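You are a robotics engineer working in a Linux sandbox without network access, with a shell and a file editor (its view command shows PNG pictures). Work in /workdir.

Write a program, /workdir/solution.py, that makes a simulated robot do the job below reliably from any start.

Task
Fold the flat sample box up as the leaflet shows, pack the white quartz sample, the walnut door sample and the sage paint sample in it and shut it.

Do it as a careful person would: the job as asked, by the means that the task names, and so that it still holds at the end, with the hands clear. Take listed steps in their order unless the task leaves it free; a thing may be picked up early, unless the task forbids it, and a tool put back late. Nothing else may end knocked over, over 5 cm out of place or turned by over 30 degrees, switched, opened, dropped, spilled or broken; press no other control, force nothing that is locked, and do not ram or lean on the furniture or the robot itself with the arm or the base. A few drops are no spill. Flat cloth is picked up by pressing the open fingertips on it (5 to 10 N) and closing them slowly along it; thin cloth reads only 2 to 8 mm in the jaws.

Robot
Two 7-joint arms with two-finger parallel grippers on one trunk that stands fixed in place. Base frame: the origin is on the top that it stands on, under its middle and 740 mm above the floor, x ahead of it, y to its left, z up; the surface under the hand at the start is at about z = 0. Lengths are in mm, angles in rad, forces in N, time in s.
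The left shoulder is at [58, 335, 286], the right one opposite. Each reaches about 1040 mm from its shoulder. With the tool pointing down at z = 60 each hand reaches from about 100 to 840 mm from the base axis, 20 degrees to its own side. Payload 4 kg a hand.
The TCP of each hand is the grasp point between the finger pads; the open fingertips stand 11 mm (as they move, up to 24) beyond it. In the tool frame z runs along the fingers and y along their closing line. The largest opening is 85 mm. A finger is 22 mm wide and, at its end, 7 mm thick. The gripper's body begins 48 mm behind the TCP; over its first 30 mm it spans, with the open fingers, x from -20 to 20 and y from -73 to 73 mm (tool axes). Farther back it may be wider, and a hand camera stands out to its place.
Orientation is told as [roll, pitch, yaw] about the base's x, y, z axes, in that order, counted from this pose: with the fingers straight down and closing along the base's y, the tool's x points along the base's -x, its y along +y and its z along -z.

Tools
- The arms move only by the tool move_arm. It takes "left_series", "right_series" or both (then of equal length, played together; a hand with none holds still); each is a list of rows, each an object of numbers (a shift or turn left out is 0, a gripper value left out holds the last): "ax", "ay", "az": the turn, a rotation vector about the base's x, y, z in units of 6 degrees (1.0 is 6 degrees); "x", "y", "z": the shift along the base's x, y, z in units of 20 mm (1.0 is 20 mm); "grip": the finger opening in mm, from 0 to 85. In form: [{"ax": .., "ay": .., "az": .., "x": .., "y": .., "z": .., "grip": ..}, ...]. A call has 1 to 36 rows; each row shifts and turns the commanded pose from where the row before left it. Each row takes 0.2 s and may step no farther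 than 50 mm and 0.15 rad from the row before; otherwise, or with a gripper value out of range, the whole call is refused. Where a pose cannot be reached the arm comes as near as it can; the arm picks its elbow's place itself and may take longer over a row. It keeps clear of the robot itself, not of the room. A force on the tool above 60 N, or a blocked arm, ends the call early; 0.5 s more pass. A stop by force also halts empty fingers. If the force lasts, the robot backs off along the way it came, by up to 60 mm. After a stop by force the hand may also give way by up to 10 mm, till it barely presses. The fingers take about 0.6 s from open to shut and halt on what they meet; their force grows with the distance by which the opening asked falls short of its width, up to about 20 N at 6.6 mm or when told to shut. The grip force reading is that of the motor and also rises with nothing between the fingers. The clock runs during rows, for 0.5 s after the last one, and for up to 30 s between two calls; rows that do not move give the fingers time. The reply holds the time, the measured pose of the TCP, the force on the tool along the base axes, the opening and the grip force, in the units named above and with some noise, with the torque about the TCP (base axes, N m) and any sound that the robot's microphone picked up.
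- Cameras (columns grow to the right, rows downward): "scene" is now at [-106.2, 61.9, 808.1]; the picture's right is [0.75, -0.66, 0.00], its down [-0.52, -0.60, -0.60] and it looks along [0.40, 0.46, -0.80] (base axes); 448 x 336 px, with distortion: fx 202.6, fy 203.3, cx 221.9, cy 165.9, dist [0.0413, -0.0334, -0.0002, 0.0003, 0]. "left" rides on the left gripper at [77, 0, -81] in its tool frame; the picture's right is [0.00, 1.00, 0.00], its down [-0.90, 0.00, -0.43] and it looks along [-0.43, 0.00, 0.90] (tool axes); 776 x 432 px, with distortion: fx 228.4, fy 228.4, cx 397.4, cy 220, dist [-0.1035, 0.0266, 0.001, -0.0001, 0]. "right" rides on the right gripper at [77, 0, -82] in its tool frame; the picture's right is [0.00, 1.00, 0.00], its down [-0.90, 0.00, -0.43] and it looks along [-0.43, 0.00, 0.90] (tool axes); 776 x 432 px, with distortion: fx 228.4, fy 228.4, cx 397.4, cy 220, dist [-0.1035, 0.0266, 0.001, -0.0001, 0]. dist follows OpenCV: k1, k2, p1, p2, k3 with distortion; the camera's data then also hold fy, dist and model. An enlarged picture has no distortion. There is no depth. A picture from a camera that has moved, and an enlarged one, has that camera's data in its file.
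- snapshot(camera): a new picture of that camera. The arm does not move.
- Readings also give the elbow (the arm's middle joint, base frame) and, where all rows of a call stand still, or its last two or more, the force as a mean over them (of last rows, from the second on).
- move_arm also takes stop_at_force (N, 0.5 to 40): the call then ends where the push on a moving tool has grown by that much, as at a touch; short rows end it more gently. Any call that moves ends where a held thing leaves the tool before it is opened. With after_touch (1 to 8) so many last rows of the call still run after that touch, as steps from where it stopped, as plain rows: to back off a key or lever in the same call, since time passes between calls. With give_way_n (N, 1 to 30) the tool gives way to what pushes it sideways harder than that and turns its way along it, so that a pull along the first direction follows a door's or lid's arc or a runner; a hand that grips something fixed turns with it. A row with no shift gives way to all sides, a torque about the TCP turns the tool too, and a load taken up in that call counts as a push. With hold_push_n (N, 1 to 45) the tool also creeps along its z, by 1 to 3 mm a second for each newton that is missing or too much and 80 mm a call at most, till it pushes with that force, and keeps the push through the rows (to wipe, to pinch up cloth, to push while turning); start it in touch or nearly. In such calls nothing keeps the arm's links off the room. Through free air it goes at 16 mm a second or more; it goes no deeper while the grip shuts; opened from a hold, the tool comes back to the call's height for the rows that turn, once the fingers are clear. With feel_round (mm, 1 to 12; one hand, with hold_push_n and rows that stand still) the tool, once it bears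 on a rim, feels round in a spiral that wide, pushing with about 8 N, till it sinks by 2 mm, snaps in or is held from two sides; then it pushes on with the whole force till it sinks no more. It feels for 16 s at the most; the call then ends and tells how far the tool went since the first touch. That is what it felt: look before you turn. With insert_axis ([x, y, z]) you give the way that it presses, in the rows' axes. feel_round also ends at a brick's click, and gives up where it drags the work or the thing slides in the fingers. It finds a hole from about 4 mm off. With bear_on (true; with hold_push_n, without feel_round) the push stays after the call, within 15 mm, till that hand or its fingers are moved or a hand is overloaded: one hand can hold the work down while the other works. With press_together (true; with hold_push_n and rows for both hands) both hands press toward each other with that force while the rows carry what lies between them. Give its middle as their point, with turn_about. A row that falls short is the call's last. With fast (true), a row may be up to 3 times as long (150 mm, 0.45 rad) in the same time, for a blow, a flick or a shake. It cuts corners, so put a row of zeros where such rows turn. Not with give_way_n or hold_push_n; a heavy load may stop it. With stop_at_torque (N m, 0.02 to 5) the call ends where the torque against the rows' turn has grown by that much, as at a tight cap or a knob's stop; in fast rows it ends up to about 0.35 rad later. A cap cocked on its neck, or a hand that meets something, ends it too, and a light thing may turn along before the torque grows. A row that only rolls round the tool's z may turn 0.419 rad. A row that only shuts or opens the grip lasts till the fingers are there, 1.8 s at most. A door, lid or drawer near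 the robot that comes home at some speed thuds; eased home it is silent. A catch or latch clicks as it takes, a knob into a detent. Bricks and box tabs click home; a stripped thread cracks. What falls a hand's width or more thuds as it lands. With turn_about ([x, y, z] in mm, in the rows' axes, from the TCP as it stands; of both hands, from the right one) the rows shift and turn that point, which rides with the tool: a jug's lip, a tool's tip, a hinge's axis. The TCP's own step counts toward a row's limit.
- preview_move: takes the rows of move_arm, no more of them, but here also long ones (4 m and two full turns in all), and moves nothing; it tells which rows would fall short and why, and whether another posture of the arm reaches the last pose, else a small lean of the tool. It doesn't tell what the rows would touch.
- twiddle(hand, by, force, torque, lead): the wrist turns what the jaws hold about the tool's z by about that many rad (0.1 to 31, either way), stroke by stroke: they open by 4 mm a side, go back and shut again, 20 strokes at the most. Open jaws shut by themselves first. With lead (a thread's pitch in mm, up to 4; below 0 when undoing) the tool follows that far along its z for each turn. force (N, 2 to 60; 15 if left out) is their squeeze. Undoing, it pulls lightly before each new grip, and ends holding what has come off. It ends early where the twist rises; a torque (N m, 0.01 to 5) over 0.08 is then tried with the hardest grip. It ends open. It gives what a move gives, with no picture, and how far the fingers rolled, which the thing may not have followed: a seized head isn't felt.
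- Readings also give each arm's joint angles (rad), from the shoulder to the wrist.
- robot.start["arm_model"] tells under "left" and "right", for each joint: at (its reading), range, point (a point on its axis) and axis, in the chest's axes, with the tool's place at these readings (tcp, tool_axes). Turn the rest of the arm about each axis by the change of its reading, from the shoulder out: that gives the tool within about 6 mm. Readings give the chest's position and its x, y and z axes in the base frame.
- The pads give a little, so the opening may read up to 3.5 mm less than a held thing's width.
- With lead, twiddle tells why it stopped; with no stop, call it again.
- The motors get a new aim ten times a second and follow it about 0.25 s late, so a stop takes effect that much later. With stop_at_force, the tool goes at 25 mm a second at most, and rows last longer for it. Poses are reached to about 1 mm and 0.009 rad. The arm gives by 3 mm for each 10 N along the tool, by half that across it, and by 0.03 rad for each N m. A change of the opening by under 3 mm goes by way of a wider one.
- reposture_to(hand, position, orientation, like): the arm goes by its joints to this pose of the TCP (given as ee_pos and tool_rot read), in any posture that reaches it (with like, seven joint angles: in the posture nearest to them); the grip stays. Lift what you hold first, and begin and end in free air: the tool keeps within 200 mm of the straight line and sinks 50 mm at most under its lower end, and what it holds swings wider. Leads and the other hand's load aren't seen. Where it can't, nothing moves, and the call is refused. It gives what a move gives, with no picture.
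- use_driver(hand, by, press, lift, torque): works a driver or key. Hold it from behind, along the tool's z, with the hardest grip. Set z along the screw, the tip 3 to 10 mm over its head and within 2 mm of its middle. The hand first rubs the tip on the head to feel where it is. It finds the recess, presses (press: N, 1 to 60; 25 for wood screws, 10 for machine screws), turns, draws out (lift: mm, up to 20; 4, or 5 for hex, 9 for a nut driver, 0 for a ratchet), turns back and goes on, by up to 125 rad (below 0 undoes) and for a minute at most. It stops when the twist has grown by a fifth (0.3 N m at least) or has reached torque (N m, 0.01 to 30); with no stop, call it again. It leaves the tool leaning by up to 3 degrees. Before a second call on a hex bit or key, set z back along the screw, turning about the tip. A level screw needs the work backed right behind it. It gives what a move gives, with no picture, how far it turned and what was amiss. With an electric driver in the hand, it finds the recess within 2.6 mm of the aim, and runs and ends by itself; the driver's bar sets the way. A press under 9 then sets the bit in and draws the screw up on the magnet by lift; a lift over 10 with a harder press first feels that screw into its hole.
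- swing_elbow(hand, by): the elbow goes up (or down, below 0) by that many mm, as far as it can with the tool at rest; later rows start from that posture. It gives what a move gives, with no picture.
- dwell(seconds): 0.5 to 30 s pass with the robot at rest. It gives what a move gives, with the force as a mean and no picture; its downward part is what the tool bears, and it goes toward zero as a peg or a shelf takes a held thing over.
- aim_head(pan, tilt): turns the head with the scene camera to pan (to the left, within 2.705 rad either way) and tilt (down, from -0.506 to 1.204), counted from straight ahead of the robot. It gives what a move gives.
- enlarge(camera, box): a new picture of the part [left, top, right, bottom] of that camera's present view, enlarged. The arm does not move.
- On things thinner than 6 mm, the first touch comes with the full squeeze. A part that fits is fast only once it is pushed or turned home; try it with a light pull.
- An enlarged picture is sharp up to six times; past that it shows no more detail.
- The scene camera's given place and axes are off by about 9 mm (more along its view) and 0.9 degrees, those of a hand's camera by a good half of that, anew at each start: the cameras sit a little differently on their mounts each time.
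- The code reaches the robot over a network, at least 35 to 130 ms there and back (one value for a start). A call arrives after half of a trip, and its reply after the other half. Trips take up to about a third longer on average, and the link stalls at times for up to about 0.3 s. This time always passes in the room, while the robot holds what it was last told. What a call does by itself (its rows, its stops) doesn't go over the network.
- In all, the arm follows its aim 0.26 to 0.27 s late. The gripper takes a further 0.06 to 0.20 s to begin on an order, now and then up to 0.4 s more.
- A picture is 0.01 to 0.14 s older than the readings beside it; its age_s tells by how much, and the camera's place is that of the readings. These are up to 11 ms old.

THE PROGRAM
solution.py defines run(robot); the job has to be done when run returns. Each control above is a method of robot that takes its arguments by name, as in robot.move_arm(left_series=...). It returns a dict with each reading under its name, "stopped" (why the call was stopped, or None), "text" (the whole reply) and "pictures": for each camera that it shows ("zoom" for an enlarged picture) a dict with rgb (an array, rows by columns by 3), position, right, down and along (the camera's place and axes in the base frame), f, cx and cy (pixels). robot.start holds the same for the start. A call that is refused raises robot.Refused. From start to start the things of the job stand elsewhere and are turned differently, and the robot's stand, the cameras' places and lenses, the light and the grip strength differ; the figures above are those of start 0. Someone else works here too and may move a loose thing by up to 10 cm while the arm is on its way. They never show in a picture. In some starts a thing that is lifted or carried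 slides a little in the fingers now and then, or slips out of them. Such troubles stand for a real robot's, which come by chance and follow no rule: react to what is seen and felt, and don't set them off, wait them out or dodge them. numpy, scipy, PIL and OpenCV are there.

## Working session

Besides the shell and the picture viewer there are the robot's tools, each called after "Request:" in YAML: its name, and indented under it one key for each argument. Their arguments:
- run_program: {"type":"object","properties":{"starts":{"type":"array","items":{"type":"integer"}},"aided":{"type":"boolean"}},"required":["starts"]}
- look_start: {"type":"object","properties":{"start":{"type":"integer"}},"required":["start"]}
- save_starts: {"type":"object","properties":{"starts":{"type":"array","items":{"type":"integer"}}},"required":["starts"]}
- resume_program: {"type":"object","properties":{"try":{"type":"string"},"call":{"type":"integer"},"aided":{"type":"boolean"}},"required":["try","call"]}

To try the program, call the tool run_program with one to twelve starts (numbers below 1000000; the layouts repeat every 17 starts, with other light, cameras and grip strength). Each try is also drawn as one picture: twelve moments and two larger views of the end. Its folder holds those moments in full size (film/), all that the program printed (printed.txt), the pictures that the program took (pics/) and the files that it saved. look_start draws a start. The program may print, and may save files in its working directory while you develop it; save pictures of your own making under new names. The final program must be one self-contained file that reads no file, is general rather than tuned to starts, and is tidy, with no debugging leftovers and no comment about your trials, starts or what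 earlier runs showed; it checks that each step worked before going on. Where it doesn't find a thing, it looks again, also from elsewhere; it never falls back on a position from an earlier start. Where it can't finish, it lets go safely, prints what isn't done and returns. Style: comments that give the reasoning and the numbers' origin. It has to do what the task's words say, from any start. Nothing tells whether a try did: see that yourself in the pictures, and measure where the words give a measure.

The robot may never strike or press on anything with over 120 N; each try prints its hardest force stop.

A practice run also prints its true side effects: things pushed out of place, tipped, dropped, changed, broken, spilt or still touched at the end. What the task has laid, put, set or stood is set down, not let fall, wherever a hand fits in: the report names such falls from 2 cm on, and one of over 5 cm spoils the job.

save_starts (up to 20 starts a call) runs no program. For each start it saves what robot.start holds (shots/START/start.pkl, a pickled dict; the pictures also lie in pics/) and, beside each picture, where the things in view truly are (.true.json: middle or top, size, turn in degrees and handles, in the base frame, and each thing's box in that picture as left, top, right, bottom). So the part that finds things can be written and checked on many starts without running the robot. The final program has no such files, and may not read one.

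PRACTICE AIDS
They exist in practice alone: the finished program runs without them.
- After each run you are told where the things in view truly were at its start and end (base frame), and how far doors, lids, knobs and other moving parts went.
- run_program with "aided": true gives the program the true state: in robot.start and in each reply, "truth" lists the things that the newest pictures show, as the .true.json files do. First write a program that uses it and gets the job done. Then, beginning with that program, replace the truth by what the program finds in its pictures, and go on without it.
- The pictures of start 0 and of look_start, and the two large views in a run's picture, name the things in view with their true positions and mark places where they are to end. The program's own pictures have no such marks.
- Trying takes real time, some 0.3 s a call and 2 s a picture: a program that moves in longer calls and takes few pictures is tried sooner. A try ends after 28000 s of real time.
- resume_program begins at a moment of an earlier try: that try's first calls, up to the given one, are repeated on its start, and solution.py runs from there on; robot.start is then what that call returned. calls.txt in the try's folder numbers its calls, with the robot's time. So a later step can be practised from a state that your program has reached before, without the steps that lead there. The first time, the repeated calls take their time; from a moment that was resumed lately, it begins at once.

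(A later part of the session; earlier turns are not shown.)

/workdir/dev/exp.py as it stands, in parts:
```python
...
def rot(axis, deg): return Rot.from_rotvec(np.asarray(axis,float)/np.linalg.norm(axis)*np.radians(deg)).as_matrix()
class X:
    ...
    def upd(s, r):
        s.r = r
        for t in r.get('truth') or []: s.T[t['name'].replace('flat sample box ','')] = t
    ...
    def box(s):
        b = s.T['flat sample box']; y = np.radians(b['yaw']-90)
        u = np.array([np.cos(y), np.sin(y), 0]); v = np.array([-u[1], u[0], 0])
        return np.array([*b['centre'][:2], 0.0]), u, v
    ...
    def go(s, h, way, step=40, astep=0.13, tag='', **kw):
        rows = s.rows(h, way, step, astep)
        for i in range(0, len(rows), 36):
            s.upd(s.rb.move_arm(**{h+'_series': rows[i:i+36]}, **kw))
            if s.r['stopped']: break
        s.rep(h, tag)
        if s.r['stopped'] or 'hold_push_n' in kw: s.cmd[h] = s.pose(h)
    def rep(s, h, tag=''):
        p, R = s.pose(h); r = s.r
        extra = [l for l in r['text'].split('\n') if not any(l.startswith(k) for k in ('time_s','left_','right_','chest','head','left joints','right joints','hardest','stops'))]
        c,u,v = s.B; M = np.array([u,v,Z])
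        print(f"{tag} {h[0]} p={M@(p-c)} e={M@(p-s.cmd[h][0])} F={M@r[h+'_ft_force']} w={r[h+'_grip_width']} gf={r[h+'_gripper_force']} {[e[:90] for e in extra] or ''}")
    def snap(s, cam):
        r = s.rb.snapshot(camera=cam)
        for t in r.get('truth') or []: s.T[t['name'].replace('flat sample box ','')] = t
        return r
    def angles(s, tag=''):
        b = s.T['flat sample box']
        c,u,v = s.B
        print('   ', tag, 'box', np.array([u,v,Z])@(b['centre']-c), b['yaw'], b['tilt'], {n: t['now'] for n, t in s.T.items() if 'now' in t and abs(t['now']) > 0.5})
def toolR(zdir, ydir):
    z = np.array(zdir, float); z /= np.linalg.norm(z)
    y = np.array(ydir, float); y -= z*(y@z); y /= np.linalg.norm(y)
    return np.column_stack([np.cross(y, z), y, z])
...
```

View /workdir/tmp/m.png

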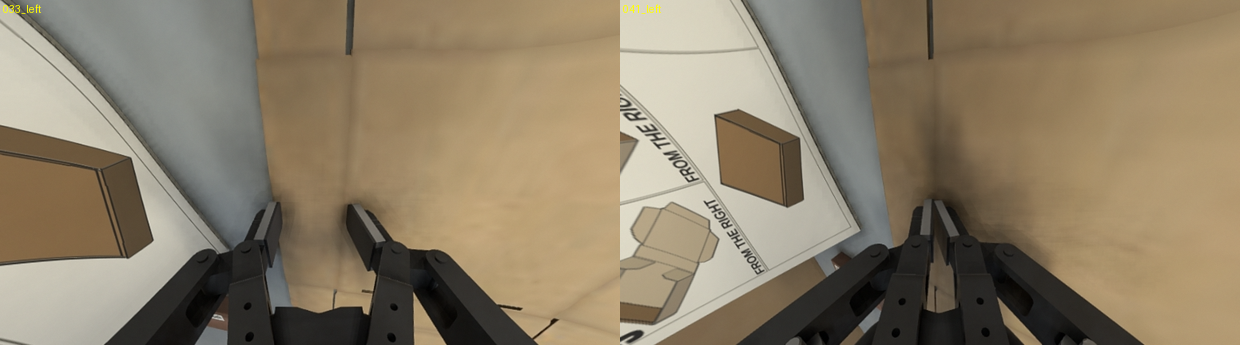

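```bash
cd /workdir; cat dev/exp.py > solution.py; cat >> solution.py <<'EOF'
def run(robot):
    x = X(robot); c,u,v = x.box()
    W = lambda a,b,z: c+u*a+v*b+Z*z
    # left holds, leaning to +u
    zl = rot(v, 25)@(-Z)
    RL = toolR(zl, v)
    print(RL, zl)
    tip = lambda p,R: p - R[:,2]*24
    x.go('left', [(tip(W(60,30,150),RL), RL, 0)])
    x.go('left', [(tip(W(60,30,15),RL), RL, 0)])
    x.go('left', [(tip(W(60,30,-5),RL), RL, 0)], step=2, stop_at_force=4, tag='touch')
    p = x.cmd['left'][0]
    x.go('left', [(p-Z*10, RL),(None,None,None,3)], tag='deeper')
    x.snap('left'); x.snap('scene'); x.angles()
    h='right'
    R = toolR(-Z, u)
    x.go(h, [(tip(W(-40,-150,260),R), R, 0),(tip(W(-40,-150,15),R), R, 0)])
    x.go(h, [(tip(W(-40,-150,-5),R), R, 0)], step=2, stop_at_force=3, tag='touch')
    z0 = x.cmd[h][0][2]-24
    x.go(h, [(tip(W(-40,-165,z0+3),R), R, 0)])
    x.snap(h)
    x.go(h, [(tip(W(-40,-165,z0+0.5),R), R, 0)])
    x.go(h, [(tip(W(-40,-140,z0+0.5),R), R, 0)], step=2, stop_at_force=4, tag='edge'); x.angles()
    p = x.cmd[h][0]
    x.go(h, [(p+v*4, R),(None,None,None,3)], tag='push'); x.angles()
    for th in (3,6,10,15,20,30,45,60,75,90):
        t = np.radians(th)
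        x.go(h, [(p+v*(4+50*(1-np.cos(t)))+Z*(50*np.sin(min(t,0.35))), R),(None,None,None,3)], step=3, tag=f'th{th}'); x.angles()
        if th in (10,45,90): x.snap(h)
    x.go(h, [(p+Z*17, R)], step=10); x.angles()
    for k in range(2):
        x.upd(robot.dwell(seconds=10)); x.angles()
EOF
```

```text
(no output)
```

Request:
run_program:
  starts: [3]
  aided: true

```text
start 3: the program ran to its end; ended at 64 s after 29 calls; force stops 0; side effects: sample box is still touched; picture: runs/008_start3/film.png
truly, at the start (base frame, mm): flat sample box middle [162.0, -113.0, 2.0], turned -174.0 degrees; white quartz sample middle [264.0, 208.0, 10.0], turned -141.0 degrees; flat sample box inside top [162.0, -115.0, 3.0], turned -174.0 degrees; walnut door sample middle [393.0, -60.0, 10.0], turned 54.0 degrees; sage paint sample middle [452.0, 88.0, 10.0], turned -3.0 degrees; sample box leaflet middle [462.0, -364.0, 133.0], turned -105.0 degrees; flat sample box left back ear middle [291.0, -222.0, 2.0], turned to 0.0 degrees (shut 90.0, open 0.0); flat sample box left lid wing middle [294.0, -343.0, 2.0], turned to 0.0 degrees (shut 90.0, open 0.0); flat sample box left front ear middle [266.0, 21.0, 2.0], turned to -0.0 degrees (shut 90.0, open 0.0); flat sample box left side middle [279.0, -101.0, 2.0], turned to 0.0 degrees (shut 90.0, open 0.0); flat sample box inner wall middle [143.0, 66.0, 2.0], turned to 0.0 degrees (shut 90.0, open 0.0); flat sample box back wall middle [175.0, -234.0, 2.0], turned to -0.0 degrees (shut 90.0, open 0.0); flat sample box lid middle [187.0, -351.0, 2.0], turned to 0.0 degrees (shut 90.0, open 0.0); flat sample box wall top middle [146.0, 37.0, 2.0], turned to -0.0 degrees (shut 90.0, open 0.0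); flat sample box front wall middle [149.0, 9.0, 2.0], turned to -0.0 degrees (shut 90.0, open 0.0); flat sample box lid flap middle [199.0, -463.0, 2.0], turned to 0.0 degrees (shut 90.0, open 0.0)
truly, at the end (base frame, mm): flat sample box middle [162.0, -113.0, 2.0], turned -174.0 degrees; white quartz sample middle [264.0, 208.0, 10.0], turned -141.0 degrees; flat sample box inside top [162.0, -115.0, 3.0], turned -174.0 degrees; walnut door sample middle [393.0, -60.0, 10.0], turned 54.0 degrees; sage paint sample middle [452.0, 88.0, 10.0], turned -3.0 degrees; flat sample box left side middle [279.0, -101.0, 2.0], turned to 0.0 degrees (shut 90.0, open 0.0); flat sample box front wall middle [149.0, 8.0, 2.0], turned to 0.0 degrees (shut 90.0, open 0.0); flat sample box wall top middle [146.0, 37.0, 2.0], turned to -0.0 degrees (shut 90.0, open 0.0); flat sample box left back ear middle [291.0, -222.0, 2.0], turned to 0.0 degrees (shut 90.0, open 0.0); flat sample box right front ear middle [33.0, -4.0, 2.0], turned to 0.0 degrees (shut 90.0, open 0.0); flat sample box inner wall middle [143.0, 65.0, 2.0], turned to -0.0 degrees (shut 90.0, open 0.0); flat sample box right side middle [46.0, -126.0, 2.0], turned to 0.0 degrees (shut 90.0, open 0.0); flat sample box left front ear middle [266.0, 21.0, 2.0], turned to 0.0 degrees (shut 90.0, open 0.0); flat sample box back wall middle [175.0, -235.0, 2.0], turned to 0.0 degrees (shut 90.0, open 0.0); flat sample box left lid wing middle [294.0, -343.0, 2.0], turned to -0.0 degrees (shut 90.0, open 0.0); flat sample box right back ear middle [59.0, -247.0, 2.0], turned to 0.0 degrees (shut 90.0, open 0.0)
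truly, parts that move: flat sample box left back ear turns from 90 (shut) to 0 (open) degrees: 0 at the start, 0 to 0.1 on the way, 0 at the end; flat sample box left lid wing turns from 90 (shut) to 0 (open) degrees: 0 at the start, 0 to 0 on the way, -0 at the end; flat sample box left front ear turns from 90 (shut) to 0 (open) degrees: -0 at the start, -0 to 0.1 on the way, 0 at the end; flat sample box left side turns from 90 (shut) to 0 (open) degrees: 0 at the start, 0 to 0 on the way, 0 at the end; flat sample box inner wall turns from 90 (shut) to 0 (open) degrees: 0 at the start, 0 to 0 on the way, -0 at the end; flat sample box back wall turns from 90 (shut) to 0 (open) degrees: -0 at the start, -0 to -0 on the way, 0 at the end; flat sample box lid turns from 90 (shut) to 0 (open) degrees: 0 at the start, 0 to 0 on the way, -0 at the end; flat sample box wall top turns from 90 (shut) to 0 (open) degrees: -0 at the start, -0 to -0 on the way, -0 at the end
 0.1 -1.   0. ]
 [-0.9 -0.1 -0.4]
 [ 0.4 -0.  -0.9]] [ 0.  -0.4 -0.9]
 l p=[ 71.1  31.6 171.7] e=[ 1.   1.6 -0.1] F=[-0.3  0.2  0.7] w=0.0 gf=19.4 
 l p=[71.1 29.8 35.8] e=[ 1.  -0.2 -1. ] F=[ 0.1 -0.2  1. ] w=0.0 gf=20.1 
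touch l p=[71.1 29.5 29.5] e=[ 0.9 -0.5 12.7] F=[-0.4  0.  -0.2] w=0.0 gf=15.1 ['stopped in row 6 (left hand): the force on the tool changed by as much as was asked; the c']
deeper l p=[71.1 29.9 28.7] e=[0.  0.4 9.2] F=[ 6.7 -1.  24.7] w=0.0 gf=15.5 
     box [0. 0. 2.] -174.0 0 {}
 r p=[ -39.7 -151.2   40.8] e=[ 0.3 -1.2  1.8] F=[ 0.3 -0.1 -0.1] w=0.0 gf=17.8 
touch r p=[ -39.7 -150.5   27. ] e=[ 0.3 -0.5  8. ] F=[-0.1  0.2  1.5] w=0.0 gf=15.4 ['stopped in row 8 (right hand): the force on the tool changed by as much as was asked; the ']
 r p=[ -39.1 -164.8   29.8] e=[ 0.9  0.2 -0.2] F=[ 0.4  0.3 -0.6] w=0.0 gf=17.2 
 r p=[ -39.3 -164.9   27.1] e=[ 0.7  0.1 -0.4] F=[ 0.3 -0.4  0.2] w=0.0 gf=17.8 
edge r p=[ -41.1 -139.7   26.8] e=[-1.1  0.3 -0.7] F=[-0.8 -0.4  0.6] w=0.0 gf=17.6 
     box [0. 0. 2.] -174.0 0 {}
push r p=[ -40.1 -135.6   27.9] e=[-0.1  0.4  0.4] F=[-0.6  0.7  0.1] w=0.0 gf=17.9 
     box [0. 0. 2.] -174.0 0 {}
th3 r p=[ -40.  -135.5   30.6] e=[0.  0.5 0.5] F=[ 0.5 -0.4  0. ] w=0.0 gf=18.2 
     box [0. 0. 2.] -174.0 0 {}
th6 r p=[ -40.1 -136.3   32.9] e=[-0.1 -0.5  0.2] F=[-0.2  0.3 -0.8] w=0.0 gf=17.5 
     box [0. 0. 2.] -174.0 0 {}
th10 r p=[ -40.2 -135.7   36.3] e=[-0.2 -0.5  0.1] F=[-0.8 -0.1 -0.3] w=0.0 gf=17.6 
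     box [0. 0. 2.] -174.0 0 {}
th15 r p=[ -40.  -134.6   40. ] e=[ 0.  -0.3 -0.4] F=[ 0.4 -0.   0.1] w=0.0 gf=17.8 
     box [0. 0. 2.] -174.0 0 {}
th20 r p=[ -40.9 -131.6   44.3] e=[-0.9  1.3 -0.3] F=[ 0.2 -0.3 -0.1] w=0.0 gf=17.8 
     box [0. 0. 2.] -174.0 0 {}
th30 r p=[ -41.1 -129.1   44.2] e=[-1.1  0.2 -0.4] F=[-0.2  0.8 -0.9] w=0.0 gf=17.9 
     box [0. 0. 2.] -174.0 0 {}
th45 r p=[ -40.2 -121.6   45.1] e=[-0.2 -0.2  0.5] F=[ 0.1 -0.9  1.3] w=0.0 gf=18.0 
     box [0. 0. 2.] -174.0 0 {}
th60 r p=[ -40.7 -110.4   44.8] e=[-0.7  0.6  0.2] F=[ 0.   1.1 -0.3] w=0.0 gf=18.1 
     box [0. 0. 2.] -174.0 0 {}
th75 r p=[-40.4 -98.2  44.4] e=[-0.4  0.7 -0.2] F=[-0.2 -0.8  0.2] w=0.0 gf=17.5 
     box [0. 0. 2.] -174.0 0 {}
th90 r p=[-40.2 -85.4  44.8] e=[-0.2  0.6  0.2] F=[ 0.8 -0.5  0. ] w=0.0 gf=17.1 
     box [0. 0. 2.] -174.0 0 {}
 r p=[ -40.6 -139.6   42.6] e=[-0.6  0.4 -1.9] F=[ 0.4 -0.7  0.2] w=0.0 gf=17.6 
     box [0. 0. 2.] -174.0 0 {}
     box [0. 0. 2.] -174.0 0 {}
     box [0. 0. 2.] -174.0 0 {}
```

```bash
cd /workdir; head -22 $(ls -d runs/*/ | tail -1)printed.txt | cut -c1-200
```

```text
[[ 0.1 -1.   0. ]
 [-0.9 -0.1 -0.4]
 [ 0.4 -0.  -0.9]] [ 0.  -0.4 -0.9]
 l p=[ 71.1  31.6 171.7] e=[ 1.   1.6 -0.1] F=[-0.3  0.2  0.7] w=0.0 gf=19.4 
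 l p=[71.1 29.8 35.8] e=[ 1.  -0.2 -1. ] F=[ 0.1 -0.2  1. ] w=0.0 gf=20.1 
touch l p=[71.1 29.5 29.5] e=[ 0.9 -0.5 12.7] F=[-0.4  0.  -0.2] w=0.0 gf=15.1 ['stopped in row 6 (left hand): the force on the tool changed by as much as was asked; the c']
deeper l p=[71.1 29.9 28.7] e=[0.  0.4 9.2] F=[ 6.7 -1.  24.7] w=0.0 gf=15.5 
     box [0. 0. 2.] -174.0 0 {}
 r p=[ -39.7 -151.2   40.8] e=[ 0.3 -1.2  1.8] F=[ 0.3 -0.1 -0.1] w=0.0 gf=17.8 
touch r p=[ -39.7 -150.5   27. ] e=[ 0.3 -0.5  8. ] F=[-0.1  0.2  1.5] w=0.0 gf=15.4 ['stopped in row 8 (right hand): the force on the tool changed by as much as was asked; the ']
 r p=[ -39.1 -164.8   29.8] e=[ 0.9  0.2 -0.2] F=[ 0.4  0.3 -0.6] w=0.0 gf=17.2 
 r p=[ -39.3 -164.9   27.1] e=[ 0.7  0.1 -0.4] F=[ 0.3 -0.4  0.2] w=0.0 gf=17.8 
edge r p=[ -41.1 -139.7   26.8] e=[-1.1  0.3 -0.7] F=[-0.8 -0.4  0.6] w=0.0 gf=17.6 
     box [0. 0. 2.] -174.0 0 {}
push r p=[ -40.1 -135.6   27.9] e=[-0.1  0.4  0.4] F=[-0.6  0.7  0.1] w=0.0 gf=17.9 
     box [0. 0. 2.] -174.0 0 {}
th3 r p=[ -40.  -135.5   30.6] e=[0.  0.5 0.5] F=[ 0.5 -0.4  0. ] w=0.0 gf=18.2 
     box [0. 0. 2.] -174.0 0 {}
th6 r p=[ -40.1 -136.3   32.9] e=[-0.1 -0.5  0.2] F=[-0.2  0.3 -0.8] w=0.0 gf=17.5 
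     box [0. 0. 2.] -174.0 0 {}
th10 r p=[ -40.2 -135.7   36.3] e=[-0.2 -0.5  0.1] F=[-0.8 -0.1 -0.3] w=0.0 gf=17.6 
     box [0. 0. 2.] -174.0 0 {}
```

```bash
cd /workdir; cat >> dev/exp.py <<'EOF'
_LOG = open('log.txt', 'w')
_print = print
def print(*a):
    _print(*a, file=_LOG); _LOG.flush()
tip = lambda p,R: p - R[:,2]*24
EOF
cat > dev/log.sh <<'EOF'
#!/bin/bash
d=$(ls -d /workdir/runs/*/ | tail -1); f=$(find $d -name log.txt | head -1); cut -c1-${1:-220} $f; cat $d/printed.txt | tail -20
EOF
chmod +x dev/log.sh
cat dev/exp.py > solution.py; cat >> solution.py <<'EOF'
def run(robot):
    x = X(robot); c,u,v = x.box()
    W = lambda a,b,z: c+u*a+v*b+Z*z
    zl = rot(v, 25)@(-Z)
    RL = toolR(zl, v)
    x.go('left', [(tip(W(60,30,150),RL), RL, 0),(tip(W(60,30,15),RL), RL, 0)])
    x.go('left', [(tip(W(60,30,-5),RL), RL, 0)], step=2, stop_at_force=4, tag='touch')
    p = x.cmd['left'][0]
    x.go('left', [(p-Z*10, RL),(None,None,None,3)], tag='deeper')
    x.snap('left'); x.snap('scene')
    h='right'
    R = toolR(-Z, u)
    x.go(h, [(tip(W(-40,-162,260),R), R, 0),(tip(W(-40,-162,8),R), R, 0)])
    x.go(h, [(tip(W(-40,-162,-5),R), R, 0)], step=2, stop_at_force=3, tag='touch')
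    z0 = x.cmd[h][0][2]-24
    x.go(h, [(tip(W(-40,-162,z0+0.5),R), R, 0)])
    x.snap(h)
    x.go(h, [(tip(W(-40,-140,z0+0.5),R), R, 0)], step=2, stop_at_force=4, tag='edge'); x.angles()
    p = x.cmd[h][0]
    x.go(h, [(p+v*4, R),(None,None,None,3)], tag='push'); x.angles()
    for th in (3,6,10,15,20,30,45,60,75,90):
        t = np.radians(th)
        x.go(h, [(p+v*(4+50*(1-np.cos(t)))+Z*(50*np.sin(min(t,0.35))), R),(None,None,None,3)], step=3, tag=f'th{th}'); x.angles()
        if th in (10,45,90): x.snap(h)
    x.go(h, [(p+Z*17, R)], step=10); x.angles()
    for k in range(2):
        x.upd(robot.dwell(seconds=10)); x.angles()
EOF
```

```text
(no output)
```

Request:
run_program:
  starts: [3]
  aided: true

```text
start 3: the program ran to its end; ended at 60 s after 27 calls; force stops 0; side effects: sample box is still touched; picture: runs/009_start3/film.png
truly, at the start (base frame, mm): flat sample box middle [162.0, -113.0, 2.0], turned -174.0 degrees; white quartz sample middle [264.0, 208.0, 10.0], turned -141.0 degrees; flat sample box inside top [162.0, -115.0, 3.0], turned -174.0 degrees; walnut door sample middle [393.0, -60.0, 10.0], turned 54.0 degrees; sage paint sample middle [452.0, 88.0, 10.0], turned -3.0 degrees; sample box leaflet middle [462.0, -364.0, 133.0], turned -105.0 degrees; flat sample box left back ear middle [291.0, -222.0, 2.0], turned to 0.0 degrees (shut 90.0, open 0.0); flat sample box left lid wing middle [294.0, -343.0, 2.0], turned to 0.0 degrees (shut 90.0, open 0.0); flat sample box left front ear middle [266.0, 21.0, 2.0], turned to -0.0 degrees (shut 90.0, open 0.0); flat sample box left side middle [279.0, -101.0, 2.0], turned to 0.0 degrees (shut 90.0, open 0.0); flat sample box inner wall middle [143.0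, 66.0, 2.0], turned to 0.0 degrees (shut 90.0, open 0.0); flat sample box back wall middle [175.0, -234.0, 2.0], turned to -0.0 degrees (shut 90.0, open 0.0); flat sample box lid middle [187.0, -351.0, 2.0], turned to 0.0 degrees (shut 90.0, open 0.0); flat sample box wall top middle [146.0, 37.0, 2.0], turned to -0.0 degrees (shut 90.0, open 0.0); flat sample box front wall middle [149.0, 9.0, 2.0], turned to -0.0 degrees (shut 90.0, open 0.0); flat sample box lid flap middle [199.0, -463.0, 2.0], turned to 0.0 degrees (shut 90.0, open 0.0)
truly, at the end (base frame, mm): flat sample box middle [153.0, -114.0, 2.0], turned -175.0 degrees; white quartz sample middle [264.0, 208.0, 10.0], turned -141.0 degrees; flat sample box inside top [154.0, -116.0, 3.0], turned -175.0 degrees; walnut door sample middle [393.0, -60.0, 10.0], turned 54.0 degrees; sage paint sample middle [452.0, 88.0, 10.0], turned -3.0 degrees; flat sample box front wall middle [142.0, 8.0, 2.0], turned to 0.0 degrees (shut 90.0, open 0.0); flat sample box left side middle [270.0, -103.0, 2.0], turned to 0.0 degrees (shut 90.0, open 0.0); flat sample box wall top middle [139.0, 36.0, 2.0], turned to -0.0 degrees (shut 90.0, open 0.0); flat sample box left back ear middle [281.0, -224.0, 2.0], turned to 0.0 degrees (shut 90.0, open 0.0); flat sample box right front ear middle [25.0, -3.0, 2.0], turned to 0.0 degrees (shut 90.0, open 0.0); flat sample box inner wall middle [137.0, 65.0, 2.0], turned to -0.0 degrees (shut 90.0, open 0.0); flat sample box right side middle [37.0, -125.0, 2.0], turned to 0.0 degrees (shut 90.0, open 0.0); flat sample box left front ear middle [258.0, 19.0, 2.0], turned to 0.0 degrees (shut 90.0, open 0.0); flat sample box back wall middle [165.0, -236.0, 2.0], turned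 to 0.0 degrees (shut 90.0, open 0.0); flat sample box left lid wing middle [283.0, -346.0, 2.0], turned to 0.0 degrees (shut 90.0, open 0.0); flat sample box right back ear middle [48.0, -246.0, 2.0], turned to 0.0 degrees (shut 90.0, open 0.0)
truly, parts that move: flat sample box left back ear turns from 90 (shut) to 0 (open) degrees: 0 at the start, 0 to 0 on the way, 0 at the end; flat sample box left lid wing turns from 90 (shut) to 0 (open) degrees: 0 at the start, 0 to 0 on the way, 0 at the end; flat sample box left front ear turns from 90 (shut) to 0 (open) degrees: -0 at the start, -0 to -0 on the way, 0 at the end; flat sample box left side turns from 90 (shut) to 0 (open) degrees: 0 at the start, 0 to 0 on the way, 0 at the end; flat sample box inner wall turns from 90 (shut) to 0 (open) degrees: 0 at the start, 0 to 0 on the way, -0 at the end; flat sample box back wall turns from 90 (shut) to 0 (open) degrees: -0 at the start, -0 to -0 on the way, 0 at the end; flat sample box lid turns from 90 (shut) to 0 (open) degrees: 0 at the start, 0 to 0 on the way, -0 at the end; flat sample box wall top turns from 90 (shut) to 0 (open) degrees: -0 at the start, -0 to -0 on the way, -0 at the end
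```

```bash
cd /workdir; dev/log.sh 150
```

```text
 l p=[67.7 29.8 38.4] e=[-2.5 -0.2  1.6] F=[-0.3  0.1  0.7] w=0.0 gf=19.4 
touch l p=[70.  29.5 29.3] e=[-0.2 -0.5 12.5] F=[-0.4  0.   1.8] w=0.0 gf=14.9 ['stopped in row 7 (left hand): the force on the tool changed by as muc
deeper l p=[70.1 29.5 28.7] e=[ 0.1 -0.   9.4] F=[ 3.2  0.7 20.8] w=0.0 gf=14.9 
 r p=[ -41.9 -159.1   32.1] e=[-1.9  2.9  0.1] F=[ 0.   0.2 -0.1] w=0.0 gf=17.8 
touch r p=[ -40.  -161.6   23.9] e=[-0.   0.4  4.9] F=[-0.2 -0.3  1. ] w=0.0 gf=17.8 ['stopped in row 6 (right hand): the force on the tool changed by
 r p=[ -40.  -161.6   23.9] e=[-0.   0.4 -0.5] F=[ 0.6 -0.1  0.2] w=0.0 gf=18.0 
edge r p=[ -39.6 -147.6   23.8] e=[ 0.4 -7.6 -0.6] F=[0.2 0.6 0.4] w=0.0 gf=18.1 ['stopped in row 10 (right hand): the force on the tool changed by as
     box [-0.3  7.1  2. ] -175.0 0 {}
push r p=[ -40.2 -144.7   23.8] e=[-0.6 -1.1  0. ] F=[ 0.2 -0.3 -0.2] w=0.0 gf=17.0 
     box [-0.2  8.1  2. ] -175.0 0 {}
th3 r p=[ -40.2 -144.7   25.8] e=[-0.6 -1.2 -0.6] F=[-0.8 -0.4  0.6] w=0.0 gf=17.7 
     box [-0.2  8.1  2. ] -175.0 0 {}
th6 r p=[ -39.7 -143.5   29. ] e=[-0.1 -0.2 -0. ] F=[ 0.2 -0.2 -1.4] w=0.0 gf=18.0 
     box [-0.1  9.1  2. ] -175.0 0 {}
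th10 r p=[ -39.9 -143.2   32.6] e=[-0.2 -0.4  0.1] F=[0.7 0.6 0.2] w=0.0 gf=17.7 
     box [-0.1  9.1  2. ] -175.0 0 {}
th15 r p=[ -39.1 -142.8   36.6] e=[ 0.5 -0.9 -0.1] F=[0.6 0.  0.1] w=0.0 gf=17.6 
     box [-0.1  9.1  2. ] -175.0 0 {}
th20 r p=[ -39.9 -141.5   40.5] e=[-0.3 -1.  -0.4] F=[-0.3 -0.6 -0.2] w=0.0 gf=18.0 
     box [-0.1  9.1  2. ] -175.0 0 {}
th30 r p=[ -39.2 -137.7   41. ] e=[ 0.4 -0.8  0.1] F=[ 0.2 -0.1 -0.2] w=0.0 gf=17.9 
     box [-0.1  9.1  2. ] -175.0 0 {}
th45 r p=[ -40.1 -129.1   41.1] e=[-0.5 -0.2  0.2] F=[ 0.9 -0.4  0.1] w=0.0 gf=17.5 
     box [-0.1  9.1  2. ] -175.0 0 {}
th60 r p=[ -40.4 -119.4   40. ] e=[-0.8 -0.9 -0.9] F=[-0.4  0.1 -0.6] w=0.0 gf=17.9 
     box [-0.1  9.1  2. ] -175.0 0 {}
th75 r p=[ -39.7 -106.3   41.2] e=[-0.1  0.2  0.3] F=[ 0.6 -0.4 -0.2] w=0.0 gf=18.2 
     box [-0.1  9.1  2. ] -175.0 0 {}
th90 r p=[-40.  -92.8  41.1] e=[-0.4  0.7  0.2] F=[0.3 0.1 0.3] w=0.0 gf=17.8 
     box [-0.1  9.1  2. ] -175.0 0 {}
 r p=[ -41.4 -147.9   40.5] e=[-1.7 -0.3 -0.3] F=[-0.4  0.4 -0.6] w=0.0 gf=18.4 
     box [-0.1  9.1  2. ] -175.0 0 {}
     box [-0.1  9.1  2. ] -175.0 0 {}
     box [-0.1  9.1  2. ] -175.0 0 {}
```

```bash
cd /workdir; python3 - <<'EOF'
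s=open('dev/exp.py').read()
s=s.replace("gf={r[h+'_gripper_force']} {[e[:90] for e in extra] or ''}\")","gf={r[h+'_gripper_force']} oF={M@r[('left' if h=='right' else 'right')+'_ft_force']} {[e[:90].replace('the force on the tool changed by as much as was asked','touch') for e in extra] or ''}\")")
s=s.replace("    def angles(s, tag=''):","""    def ang(s):
        b = s.T['flat sample box']; c,u,v = s.B
        return f"box {np.array([u,v,Z])@(b['centre']-c)} {b['yaw']} {b['tilt']} " + ' '.join(f"{''.join(w[0] for w in n.split()) if ' ' in n else n}={t['now']:.0f}" for n, t in sorted(s.T.items()) if 'now' in t and abs(t['now']) > 0.7)
    def angles(s, tag=''):""")
s=s.replace("or ''}\")","or ''} | {s.ang() if s.T else ''}\")")
open('dev/exp.py','w').write(s)
EOF
cat dev/exp.py > solution.py; cat >> solution.py <<'EOF'
def run(robot):
    x = X(robot); c,u,v = x.box()
    W = lambda a,b,z: c+u*a+v*b+Z*z
    zl = rot(v, 25)@(-Z)
    RL = toolR(zl, v)
    x.go('left', [(tip(W(60,30,150),RL), RL, 0),(tip(W(60,30,15),RL), RL, 0)])
    x.go('left', [(tip(W(60,30,-5),RL), RL, 0)], step=2, stop_at_force=4, tag='touch')
    x.go('left', [(None,None,None,8)], tag='bear', hold_push_n=25, bear_on=True)
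    x.snap('left'); x.snap('scene')
    h='right'
    R = toolR(-Z, u)
    x.go(h, [(tip(W(-40,-162,260),R), R, 0),(tip(W(-40,-162,8),R), R, 0)])
    x.go(h, [(tip(W(-40,-162,-5),R), R, 0)], step=2, stop_at_force=3, tag='touch')
    z0 = x.cmd[h][0][2]-24
    x.go(h, [(tip(W(-40,-162,z0+0.5),R), R, 0)])
    x.snap(h)
    x.go(h, [(tip(W(-40,-140,z0+0.5),R), R, 0)], step=2, stop_at_force=3, tag='edge')
    p = x.cmd[h][0]
    x.go(h, [(p+v*4, R),(None,None,None,3)], tag='push')
    for th in (3,6,10,15,20,30,45,60,75,90):
        t = np.radians(th)
        x.go(h, [(p+v*(4+50*(1-np.cos(t)))+Z*(50*np.sin(min(t,0.35))), R),(None,None,None,3)], step=3, tag=f'th{th}')
        if th in (10,45,90): x.snap(h)
    x.go(h, [(p+Z*17, R)], step=10)
    for k in range(2):
        x.upd(robot.dwell(seconds=10)); x.angles()
EOF
```

```text
(no output)
```

Request:
run_program:
  starts: [3]
  aided: true

```text
start 3: the program ran to its end; ended at 60 s after 27 calls; force stops 0; side effects: sample box is still touched; picture: runs/010_start3/film.png
truly, at the start (base frame, mm): flat sample box middle [162.0, -113.0, 2.0], turned -174.0 degrees; white quartz sample middle [264.0, 208.0, 10.0], turned -141.0 degrees; flat sample box inside top [162.0, -115.0, 3.0], turned -174.0 degrees; walnut door sample middle [393.0, -60.0, 10.0], turned 54.0 degrees; sage paint sample middle [452.0, 88.0, 10.0], turned -3.0 degrees; sample box leaflet middle [462.0, -364.0, 133.0], turned -105.0 degrees; flat sample box left back ear middle [291.0, -222.0, 2.0], turned to 0.0 degrees (shut 90.0, open 0.0); flat sample box left lid wing middle [294.0, -343.0, 2.0], turned to 0.0 degrees (shut 90.0, open 0.0); flat sample box left front ear middle [266.0, 21.0, 2.0], turned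 to -0.0 degrees (shut 90.0, open 0.0); flat sample box left side middle [279.0, -101.0, 2.0], turned to 0.0 degrees (shut 90.0, open 0.0); flat sample box inner wall middle [143.0, 66.0, 2.0], turned to 0.0 degrees (shut 90.0, open 0.0); flat sample box back wall middle [175.0, -234.0, 2.0], turned to -0.0 degrees (shut 90.0, open 0.0); flat sample box lid middle [187.0, -351.0, 2.0], turned to 0.0 degrees (shut 90.0, open 0.0); flat sample box wall top middle [146.0, 37.0, 2.0], turned to -0.0 degrees (shut 90.0, open 0.0); flat sample box front wall middle [149.0, 9.0, 2.0], turned to -0.0 degrees (shut 90.0, open 0.0); flat sample box lid flap middle [199.0, -463.0, 2.0], turned to 0.0 degrees (shut 90.0, open 0.0)
truly, at the end (base frame, mm): flat sample box middle [161.0, -117.0, 2.0], turned -175.0 degrees; white quartz sample middle [264.0, 208.0, 10.0], turned -141.0 degrees; flat sample box inside top [161.0, -119.0, 3.0], turned -175.0 degrees; walnut door sample middle [393.0, -60.0, 10.0], turned 54.0 degrees; sage paint sample middle [452.0, 88.0, 10.0], turned -3.0 degrees; flat sample box left side middle [278.0, -106.0, 2.0], turned to 0.5 degrees (shut 90.0, open 0.0); flat sample box front wall middle [150.0, 4.0, 2.0], turned to 0.0 degrees (shut 90.0, open 0.0); flat sample box wall top middle [147.0, 33.0, 2.0], turned to -0.0 degrees (shut 90.0, open 0.0); flat sample box left back ear middle [289.0, -228.0, 2.0], turned to 0.0 degrees (shut 90.0, open 0.0); flat sample box right front ear middle [33.0, -6.0, 2.0], turned to 0.0 degrees (shut 90.0, open 0.0); flat sample box right side middle [44.0, -128.0, 2.0], turned to 0.0 degrees (shut 90.0, open 0.0); flat sample box inner wall middle [144.0, 61.0, 2.0], turned to -0.0 degrees (shut 90.0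, open 0.0); flat sample box left front ear middle [266.0, 16.0, 2.0], turned to 0.0 degrees (shut 90.0, open 0.0); flat sample box back wall middle [173.0, -239.0, 2.0], turned to 0.0 degrees (shut 90.0, open 0.0); flat sample box right back ear middle [56.0, -250.0, 2.0], turned to 0.0 degrees (shut 90.0, open 0.0); flat sample box left lid wing middle [291.0, -349.0, 2.0], turned to 0.0 degrees (shut 90.0, open 0.0)
truly, parts that move: flat sample box left back ear turns from 90 (shut) to 0 (open) degrees: 0 at the start, 0 to 0 on the way, 0 at the end; flat sample box left lid wing turns from 90 (shut) to 0 (open) degrees: 0 at the start, 0 to 0 on the way, 0 at the end; flat sample box left front ear turns from 90 (shut) to 0 (open) degrees: -0 at the start, -0 to -0 on the way, 0 at the end; flat sample box left side turns from 90 (shut) to 0 (open) degrees: 0 at the start, 0 to 4.4 on the way, 0.5 at the end; flat sample box inner wall turns from 90 (shut) to 0 (open) degrees: 0 at the start, 0 to 0 on the way, -0 at the end; flat sample box back wall turns from 90 (shut) to 0 (open) degrees: -0 at the start, -0 to -0 on the way, 0 at the end; flat sample box lid turns from 90 (shut) to 0 (open) degrees: 0 at the start, 0 to 0 on the way, -0 at the end; flat sample box wall top turns from 90 (shut) to 0 (open) degrees: -0 at the start, -0 to -0 on the way, -0 at the end
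```

```bash
cd /workdir; dev/log.sh 260
```

```text
 l p=[67.4 29.7 38.2] e=[-2.8 -0.3  1.4] F=[-0.4  0.   0.5] w=0.0 gf=19.4 oF=[ 0.8 -0.3 -0.6]  | box [0. 0. 2.] -174.0 0 
touch l p=[70.2 29.3 29.3] e=[ 0.1 -0.7 12.5] F=[-1.1  0.1  1.2] w=0.0 gf=14.9 oF=[1.  0.3 0. ] ['stopped in row 6 (left hand): touch; the c'] | box [0. 0. 2.] -174.0 0 
bear l p=[68.8 29.5 28.7] e=[-1.5  0.2 -0.6] F=[ 9.  -1.1 23.5] w=0.0 gf=14.9 oF=[-0.2  0.2  0.4]  | box [-1.   0.1  2. ] -174.0 0 
 r p=[ -36.9 -160.5   32.5] e=[3.1 1.5 0.5] F=[-0.3  0.5  0.2] w=0.0 gf=17.7 oF=[ 8.4 -1.8 23.6]  | box [-1.   0.1  2. ] -174.0 0 
touch r p=[ -39.5 -160.9   23.9] e=[0.5 1.1 4.9] F=[-0.1 -0.2  1.3] w=0.0 gf=17.7 oF=[ 8.8 -0.6 24.1] ['stopped in row 7 (right hand): touch; the '] | box [-1.   0.1  2. ] -174.0 0 
 r p=[ -39.6 -161.8   25.1] e=[0.4 0.2 0.7] F=[-0.3 -0.1  0.4] w=0.0 gf=17.5 oF=[ 8.8 -0.6 24. ]  | box [-1.   0.1  2. ] -174.0 0 
edge r p=[ -40.9 -152.8   25.1] e=[ -0.9 -12.8   0.7] F=[ 0.1 -0.4 -0.1] w=0.0 gf=17.8 oF=[ 7.8  0.5 23.9] ['stopped in row 7 (right hand): touch; the '] | box [-2.   0.2  2. ] -174.0 0 
push r p=[ -40.1 -152.5   25.5] e=[ 0.8 -3.8  0.4] F=[-1.6 -3.6  0.3] w=0.0 gf=14.8 oF=[ 7.7 -0.2 22.8]  | box [-2.   0.2  2. ] -174.0 0 ls=1
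th3 r p=[ -40.7 -152.2   27.9] e=[ 0.2 -3.5  0.2] F=[-1.2 -5.6 -1.1] w=0.0 gf=15.2 oF=[ 7.6  0.  23.1]  | box [-3.   0.3  2. ] -174.0 0 ls=3
th6 r p=[ -40.8 -152.    29.4] e=[ 0.1 -3.5 -0.9] F=[-1.  -3.6 -1.2] w=0.0 gf=15.2 oF=[ 8.5 -0.3 23.9]  | box [-2.9  1.3  2. ] -174.0 0 ls=4
th10 r p=[ -40.1 -149.4   33.5] e=[ 0.8 -1.4 -0.3] F=[ 0.5 -0.6 -0.3] w=0.0 gf=17.8 oF=[ 7.4  0.  23.3]  | box [-2.9  1.3  2. ] -175.0 0 
th15 r p=[ -40.3 -148.8   38.3] e=[ 0.6 -1.7  0.3] F=[-1.1  1.3 -0.3] w=0.0 gf=17.6 oF=[ 6.7  1.2 22.9]  | box [-2.9  1.3  2. ] -175.0 0 
th20 r p=[ -39.6 -147.1   41.8] e=[ 1.3 -1.3 -0.4] F=[-1.2 -0.2  0. ] w=0.0 gf=17.8 oF=[ 6.7  0.3 23.5]  | box [-2.9  1.3  2. ] -175.0 0 
th30 r p=[ -40.7 -143.9   41.7] e=[ 0.2 -1.9 -0.5] F=[-0.4  0.   0.3] w=0.0 gf=18.2 oF=[ 6.4 -0.3 23.4]  | box [-2.9  1.3  2. ] -175.0 0 
th45 r p=[ -39.9 -135.4   42.4] e=[ 1.  -1.3  0.2] F=[-0.5 -0.6 -0.8] w=0.0 gf=17.8 oF=[ 7.   0.2 23.2]  | box [-2.9  1.3  2. ] -175.0 0 
th60 r p=[ -40.7 -124.5   41. ] e=[ 0.2 -0.8 -1.2] F=[ 0.1 -0.2  0. ] w=0.0 gf=18.1 oF=[ 6.6  0.9 23.5]  | box [-3.9  1.4  2. ] -175.0 0 
th75 r p=[ -40.7 -113.3   40.7] e=[ 0.2 -1.6 -1.5] F=[ 0.2  0.7 -1.1] w=0.0 gf=17.9 oF=[ 6.4 -0.1 23. ]  | box [-3.9  1.4  2. ] -175.0 0 
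th90 r p=[-40.6 -99.   42.2] e=[ 0.3 -0.2 -0. ] F=[ 0.1 -0.8  0.8] w=0.0 gf=18.0 oF=[ 5.9 -0.  21.9]  | box [-3.9  1.4  2. ] -175.0 0 
 r p=[ -40.8 -153.6   41.1] e=[ 0.1 -0.8 -1. ] F=[-0.3 -0.6  0.1] w=0.0 gf=17.3 oF=[ 5.9 -0.4 22.7]  | box [-3.9  1.4  2. ] -175.0 0 
     box [-3.9  1.4  2. ] -175.0 0 {}
     box [-3.9  1.4  2. ] -175.0 0 {}
```

```bash
cd /workdir; cat dev/exp.py > solution.py; cat >> solution.py <<'EOF'
def run(robot):
    x = X(robot); c,u,v = x.box()
    W = lambda a,b,z: c+u*a+v*b+Z*z
    zl = -Z*np.cos(0.2)-v*np.sin(0.2)
    RL = toolR(zl, v)
    x.go('left', [(tip(W(60,20,150),RL), RL, 0),(tip(W(60,20,15),RL), RL, 0)])
    x.go('left', [(tip(W(60,20,-5),RL), RL, 0)], step=2, stop_at_force=4, tag='touch')
    x.go('left', [(None,None,None,8)], tag='bear', hold_push_n=35, bear_on=True)
    x.snap('left'); x.snap('scene')
    h='right'
    R = toolR(-Z, u)
    x.go(h, [(tip(W(-20,-162,260),R), R, 0),(tip(W(-20,-162,8),R), R, 0)])
    x.go(h, [(tip(W(-20,-162,-5),R), R, 0)], step=2, stop_at_force=3, tag='touch')
    z0 = x.cmd[h][0][2]-24
    x.go(h, [(tip(W(-20,-162,z0+0.3),R), R, 0)])
    x.snap(h)
    x.go(h, [(tip(W(-20,-140,z0+0.3),R), R, 0)], step=2, stop_at_force=3, tag='edge')
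    p = x.cmd[h][0]
    x.go(h, [(p+v*10, R),(None,None,None,3)], tag='push')
    for th,pre in ((3,10),(6,10),(10,9),(15,8),(20,6),(30,4),(45,4),(60,4),(75,4),(90,4),(110,4),(120,4)):
        t = np.radians(th)
        q = v*(pre+50*(1-np.cos(t)))+Z*50*np.sin(t)
        if th > 30: q = v*(pre+50-25/np.tan(t))+Z*25
        x.go(h, [(p+q, R),(None,None,None,5)], step=3, tag=f'th{th}')
        if th in (10,45,90): x.snap(h)
        if th in (30,60,90,120):
            x.go(h, [(p+q*[0,0,1]-v*5, R),(None,None,None,5)], step=5, tag=f'   released')
            if th == 30: x.go(h, [(p+Z*5-v*5, R),(p+Z*5+v*15, R),(p+Z*20+v*20, R)], step=5, tag='under')
    for k in range(2):
        x.upd(robot.dwell(seconds=10)); x.angles()
EOF
```

```text
(no output)
```

Request:
run_program:
  starts: [3]
  aided: true

```text
start 3: the program ran to its end; ended at 92 s after 33 calls; force stops 0; side effects: sample box is still touched; picture: runs/011_start3/film.png
truly, at the start (base frame, mm): flat sample box middle [162.0, -113.0, 2.0], turned -174.0 degrees; white quartz sample middle [264.0, 208.0, 10.0], turned -141.0 degrees; flat sample box inside top [162.0, -115.0, 3.0], turned -174.0 degrees; walnut door sample middle [393.0, -60.0, 10.0], turned 54.0 degrees; sage paint sample middle [452.0, 88.0, 10.0], turned -3.0 degrees; sample box leaflet middle [462.0, -364.0, 133.0], turned -105.0 degrees; flat sample box left back ear middle [291.0, -222.0, 2.0], turned to 0.0 degrees (shut 90.0, open 0.0); flat sample box left lid wing middle [294.0, -343.0, 2.0], turned to 0.0 degrees (shut 90.0, open 0.0); flat sample box left front ear middle [266.0, 21.0, 2.0], turned to -0.0 degrees (shut 90.0, open 0.0); flat sample box left side middle [279.0, -101.0,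 2.0], turned to 0.0 degrees (shut 90.0, open 0.0); flat sample box inner wall middle [143.0, 66.0, 2.0], turned to 0.0 degrees (shut 90.0, open 0.0); flat sample box back wall middle [175.0, -234.0, 2.0], turned to -0.0 degrees (shut 90.0, open 0.0); flat sample box lid middle [187.0, -351.0, 2.0], turned to 0.0 degrees (shut 90.0, open 0.0); flat sample box wall top middle [146.0, 37.0, 2.0], turned to -0.0 degrees (shut 90.0, open 0.0); flat sample box front wall middle [149.0, 9.0, 2.0], turned to -0.0 degrees (shut 90.0, open 0.0); flat sample box lid flap middle [199.0, -463.0, 2.0], turned to 0.0 degrees (shut 90.0, open 0.0)
truly, at the end (base frame, mm): flat sample box middle [163.0, -115.0, 2.0], turned -174.0 degrees; white quartz sample middle [264.0, 208.0, 10.0], turned -141.0 degrees; flat sample box inside top [163.0, -117.0, 3.0], turned -174.0 degrees; walnut door sample middle [393.0, -60.0, 10.0], turned 54.0 degrees; sage paint sample middle [452.0, 88.0, 10.0], turned -3.0 degrees; flat sample box left side middle [279.0, -104.0, 2.0], turned to 0.0 degrees (shut 90.0, open 0.0); flat sample box front wall middle [151.0, 6.0, 2.0], turned to 0.1 degrees (shut 90.0, open 0.0); flat sample box wall top middle [148.0, 35.0, 2.0], turned to -0.0 degrees (shut 90.0, open 0.0); flat sample box right side middle [46.0, -127.0, 2.0], turned to 0.1 degrees (shut 90.0, open 0.0); flat sample box right front ear middle [34.0, -5.0, 2.0], turned to 0.0 degrees (shut 90.0, open 0.0); flat sample box left back ear middle [291.0, -225.0, 2.0], turned to 0.0 degrees (shut 90.0, open 0.0); flat sample box inner wall middle [145.0, 63.0, 2.0], turned to -0.0 degrees (shut 90.0, open 0.0); flat sample box left front ear middle [267.0, 18.0, 2.0], turned to 0.0 degrees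 (shut 90.0, open 0.0); flat sample box back wall middle [175.0, -237.0, 2.0], turned to 0.0 degrees (shut 90.0, open 0.0); flat sample box right back ear middle [58.0, -248.0, 2.0], turned to 0.0 degrees (shut 90.0, open 0.0); flat sample box left lid wing middle [293.0, -346.0, 2.0], turned to 0.0 degrees (shut 90.0, open 0.0)
truly, parts that move: flat sample box left back ear turns from 90 (shut) to 0 (open) degrees: 0 at the start, 0 to 0 on the way, 0 at the end; flat sample box left lid wing turns from 90 (shut) to 0 (open) degrees: 0 at the start, 0 to 0 on the way, 0 at the end; flat sample box left front ear turns from 90 (shut) to 0 (open) degrees: -0 at the start, -0 to -0 on the way, 0 at the end; flat sample box left side turns from 90 (shut) to 0 (open) degrees: 0 at the start, 0 to 12.8 on the way, 0 at the end; flat sample box inner wall turns from 90 (shut) to 0 (open) degrees: 0 at the start, 0 to 0 on the way, -0 at the end; flat sample box back wall turns from 90 (shut) to 0 (open) degrees: -0 at the start, -0 to -0 on the way, 0 at the end; flat sample box lid turns from 90 (shut) to 0 (open) degrees: 0 at the start, 0 to 0 on the way, -0 at the end; flat sample box wall top turns from 90 (shut) to 0 (open) degrees: -0 at the start, -0 to -0 on the way, -0 at the end
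```

```bash
cd /workdir; dev/log.sh 260
```

```text
 l p=[60.4 25.3 40.9] e=[0.4 0.6 2.4] F=[-0.3  0.1  0.8] w=0.0 gf=19.4 oF=[ 0.8 -0.3 -0.6]  | box [0. 0. 2.] -174.0 0 
touch l p=[59.4 24.8 27.1] e=[-0.6  0.1  8.6] F=[-0.6  0.1  1.8] w=0.0 gf=20.0 oF=[1.  0.3 0. ] ['stopped in row 8 (left hand): touch; the c'] | box [0. 0. 2.] -174.0 0 
bear l p=[59.4 24.5 26. ] e=[-0.  -0.3 -1.1] F=[ 8.3  5.4 35.6] w=0.0 gf=14.8 oF=[-0.2  0.2  0.4]  | box [0. 0. 2.] -174.0 0 
 r p=[ -16.8 -163.6   33.8] e=[ 3.2 -1.6  1.8] F=[ 0.1 -0.   0. ] w=0.0 gf=17.7 oF=[ 8.7  5.4 37. ]  | box [0. 0. 2.] -174.0 0 
touch r p=[ -20.  -162.6   23.9] e=[-0.  -0.6  4.9] F=[-0.2 -0.7  0.7] w=0.0 gf=17.8 oF=[ 8.5  5.2 36.1] ['stopped in row 7 (right hand): touch; the '] | box [-0.1 -1.   2. ] -174.0 0 
 r p=[ -19.4 -161.1   25.1] e=[0.6 0.9 0.9] F=[ 0.7 -0.1  0. ] w=0.0 gf=17.9 oF=[ 7.8  5.1 36. ]  | box [-0.1 -1.   2. ] -174.0 0 
edge r p=[ -19.6 -153.9   25. ] e=[  0.4 -13.9   0.8] F=[ 0.1 -0.   0.7] w=0.0 gf=18.0 oF=[ 8.3  4.9 35.6] ['stopped in row 7 (right hand): touch; the '] | box [-0.1 -1.   2. ] -174.0 0 
push r p=[ -19.7 -153.4   26.6] e=[-0.1 -9.5  1.6] F=[ -1.8 -14.3  -0.2] w=0.0 gf=15.1 oF=[ 7.9  4.8 36.2]  | box [0. 0. 2.] -174.0 0 ls=2
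th3 r p=[ -20.3 -152.8   29. ] e=[-0.7 -9.   1.4] F=[ -3.5 -14.3  -0.6] w=0.0 gf=15.5 oF=[ 7.4  5.  35.6]  | box [-1.   0.1  2. ] -174.0 0 ls=5
th6 r p=[ -20.3 -152.3   30.4] e=[-0.7 -8.7  0.2] F=[ -2.5 -13.8  -1.1] w=0.0 gf=14.4 oF=[ 7.1  6.2 36.1]  | box [-1.   0.1  2. ] -174.0 0 ls=7
th10 r p=[ -20.7 -151.5   34.2] e=[-1.2 -7.3  0.5] F=[ -1.4 -12.   -2.2] w=0.0 gf=15.0 oF=[ 7.8  5.4 36.5]  | box [-1.   0.1  2. ] -174.0 0 ls=11
th15 r p=[ -20.5 -150.8   37.1] e=[-0.9 -6.6 -0.8] F=[ -1.9 -10.3  -1.8] w=0.0 gf=15.1 oF=[ 7.3  6.5 36.5]  | box [-1.   0.1  2. ] -174.0 0 ls=13
th20 r p=[ -19.3 -145.8   41.8] e=[ 0.2 -0.9 -0.3] F=[ 0.1 -0.4 -0.7] w=0.0 gf=17.5 oF=[ 8.1  5.8 35.5]  | box [-1.   0.1  2. ] -174.0 0 
th30 r p=[ -20.1 -143.8   49.6] e=[-0.5 -0.6 -0.4] F=[-0.1 -0.2  0.6] w=0.0 gf=17.9 oF=[ 7.3  5.7 36.7]  | box [-1.   0.1  2. ] -174.0 0 
   released r p=[ -19.4 -157.3   49.9] e=[ 0.2  1.6 -0.1] F=[-0.9  0.4  0.4] w=0.0 gf=17.7 oF=[ 6.4  5.9 36.6]  | box [-1.   0.1  2. ] -174.0 0 
under r p=[ -20.  -131.9   44.8] e=[-0.4  2.  -0.2] F=[ 0.8 -0.2  0.9] w=0.0 gf=17.8 oF=[ 7.2  5.9 34.7]  | box [-1.   0.1  2. ] -174.0 0 
th45 r p=[ -19.6 -124.3   48.6] e=[-0.   0.6 -1.4] F=[-0.3 -0.6 -0.5] w=0.0 gf=17.3 oF=[ 7.   5.  36.2]  | box [-1.   0.1  2. ] -174.0 0 
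th60 r p=[ -20.2 -113.6   48.5] e=[-0.6  0.7 -1.5] F=[ 0.1 -0.8  0.8] w=0.0 gf=18.0 oF=[ 6.2  4.9 34.7]  | box [-1.   0.1  2. ] -174.0 0 
   released r p=[ -20.  -157.8   49.1] e=[-0.4  1.1 -0.9] F=[-0.6  0.5  0.4] w=0.0 gf=17.8 oF=[ 6.5  5.5 36.3]  | box [-1.   0.1  2. ] -174.0 0 
th75 r p=[ -20.  -106.1   48.6] e=[-0.4  0.5 -1.4] F=[-0.3 -0.8  0.1] w=0.0 gf=17.2 oF=[ 6.   4.8 35.2]  | box [-2.   0.2  2. ] -174.0 0 
th90 r p=[-20.6 -97.8  50. ] e=[-1.   2.1  0. ] F=[-0.2 -0.1  0.1] w=0.0 gf=17.3 oF=[ 5.6  5.  36. ]  | box [-2.   0.2  2. ] -174.0 0 
   released r p=[ -20.3 -157.6   49.6] e=[-0.7  1.3 -0.4] F=[-0.5 -0.1 -0.4] w=0.0 gf=17.7 oF=[ 6.1  4.7 35.4]  | box [-2.   0.2  2. ] -174.0 0 
th110 r p=[-20.3 -91.5  48.9] e=[-0.7 -0.7 -1.1] F=[-0.4  1.2 -0.3] w=0.0 gf=17.8 oF=[ 6.4  4.2 34.9]  | box [-2.   0.2  2. ] -174.0 0 
th120 r p=[-19.8 -85.6  49. ] e=[-0.2 -0.1 -1. ] F=[-0.3  0.2  0.3] w=0.0 gf=18.2 oF=[ 5.9  4.  35.4]  | box [-2.   0.2  2. ] -174.0 0 
   released r p=[ -20.2 -158.8   48.2] e=[-0.6  0.1 -1.8] F=[-0.3 -0.2 -0.3] w=0.0 gf=18.2 oF=[ 6.5  4.1 35.3]  | box [-2.1 -0.8  2. ] -174.0 0 
     box [-2.1 -0.8  2. ] -174.0 0 {}
     box [-2.1 -0.8  2. ] -174.0 0 {}
```

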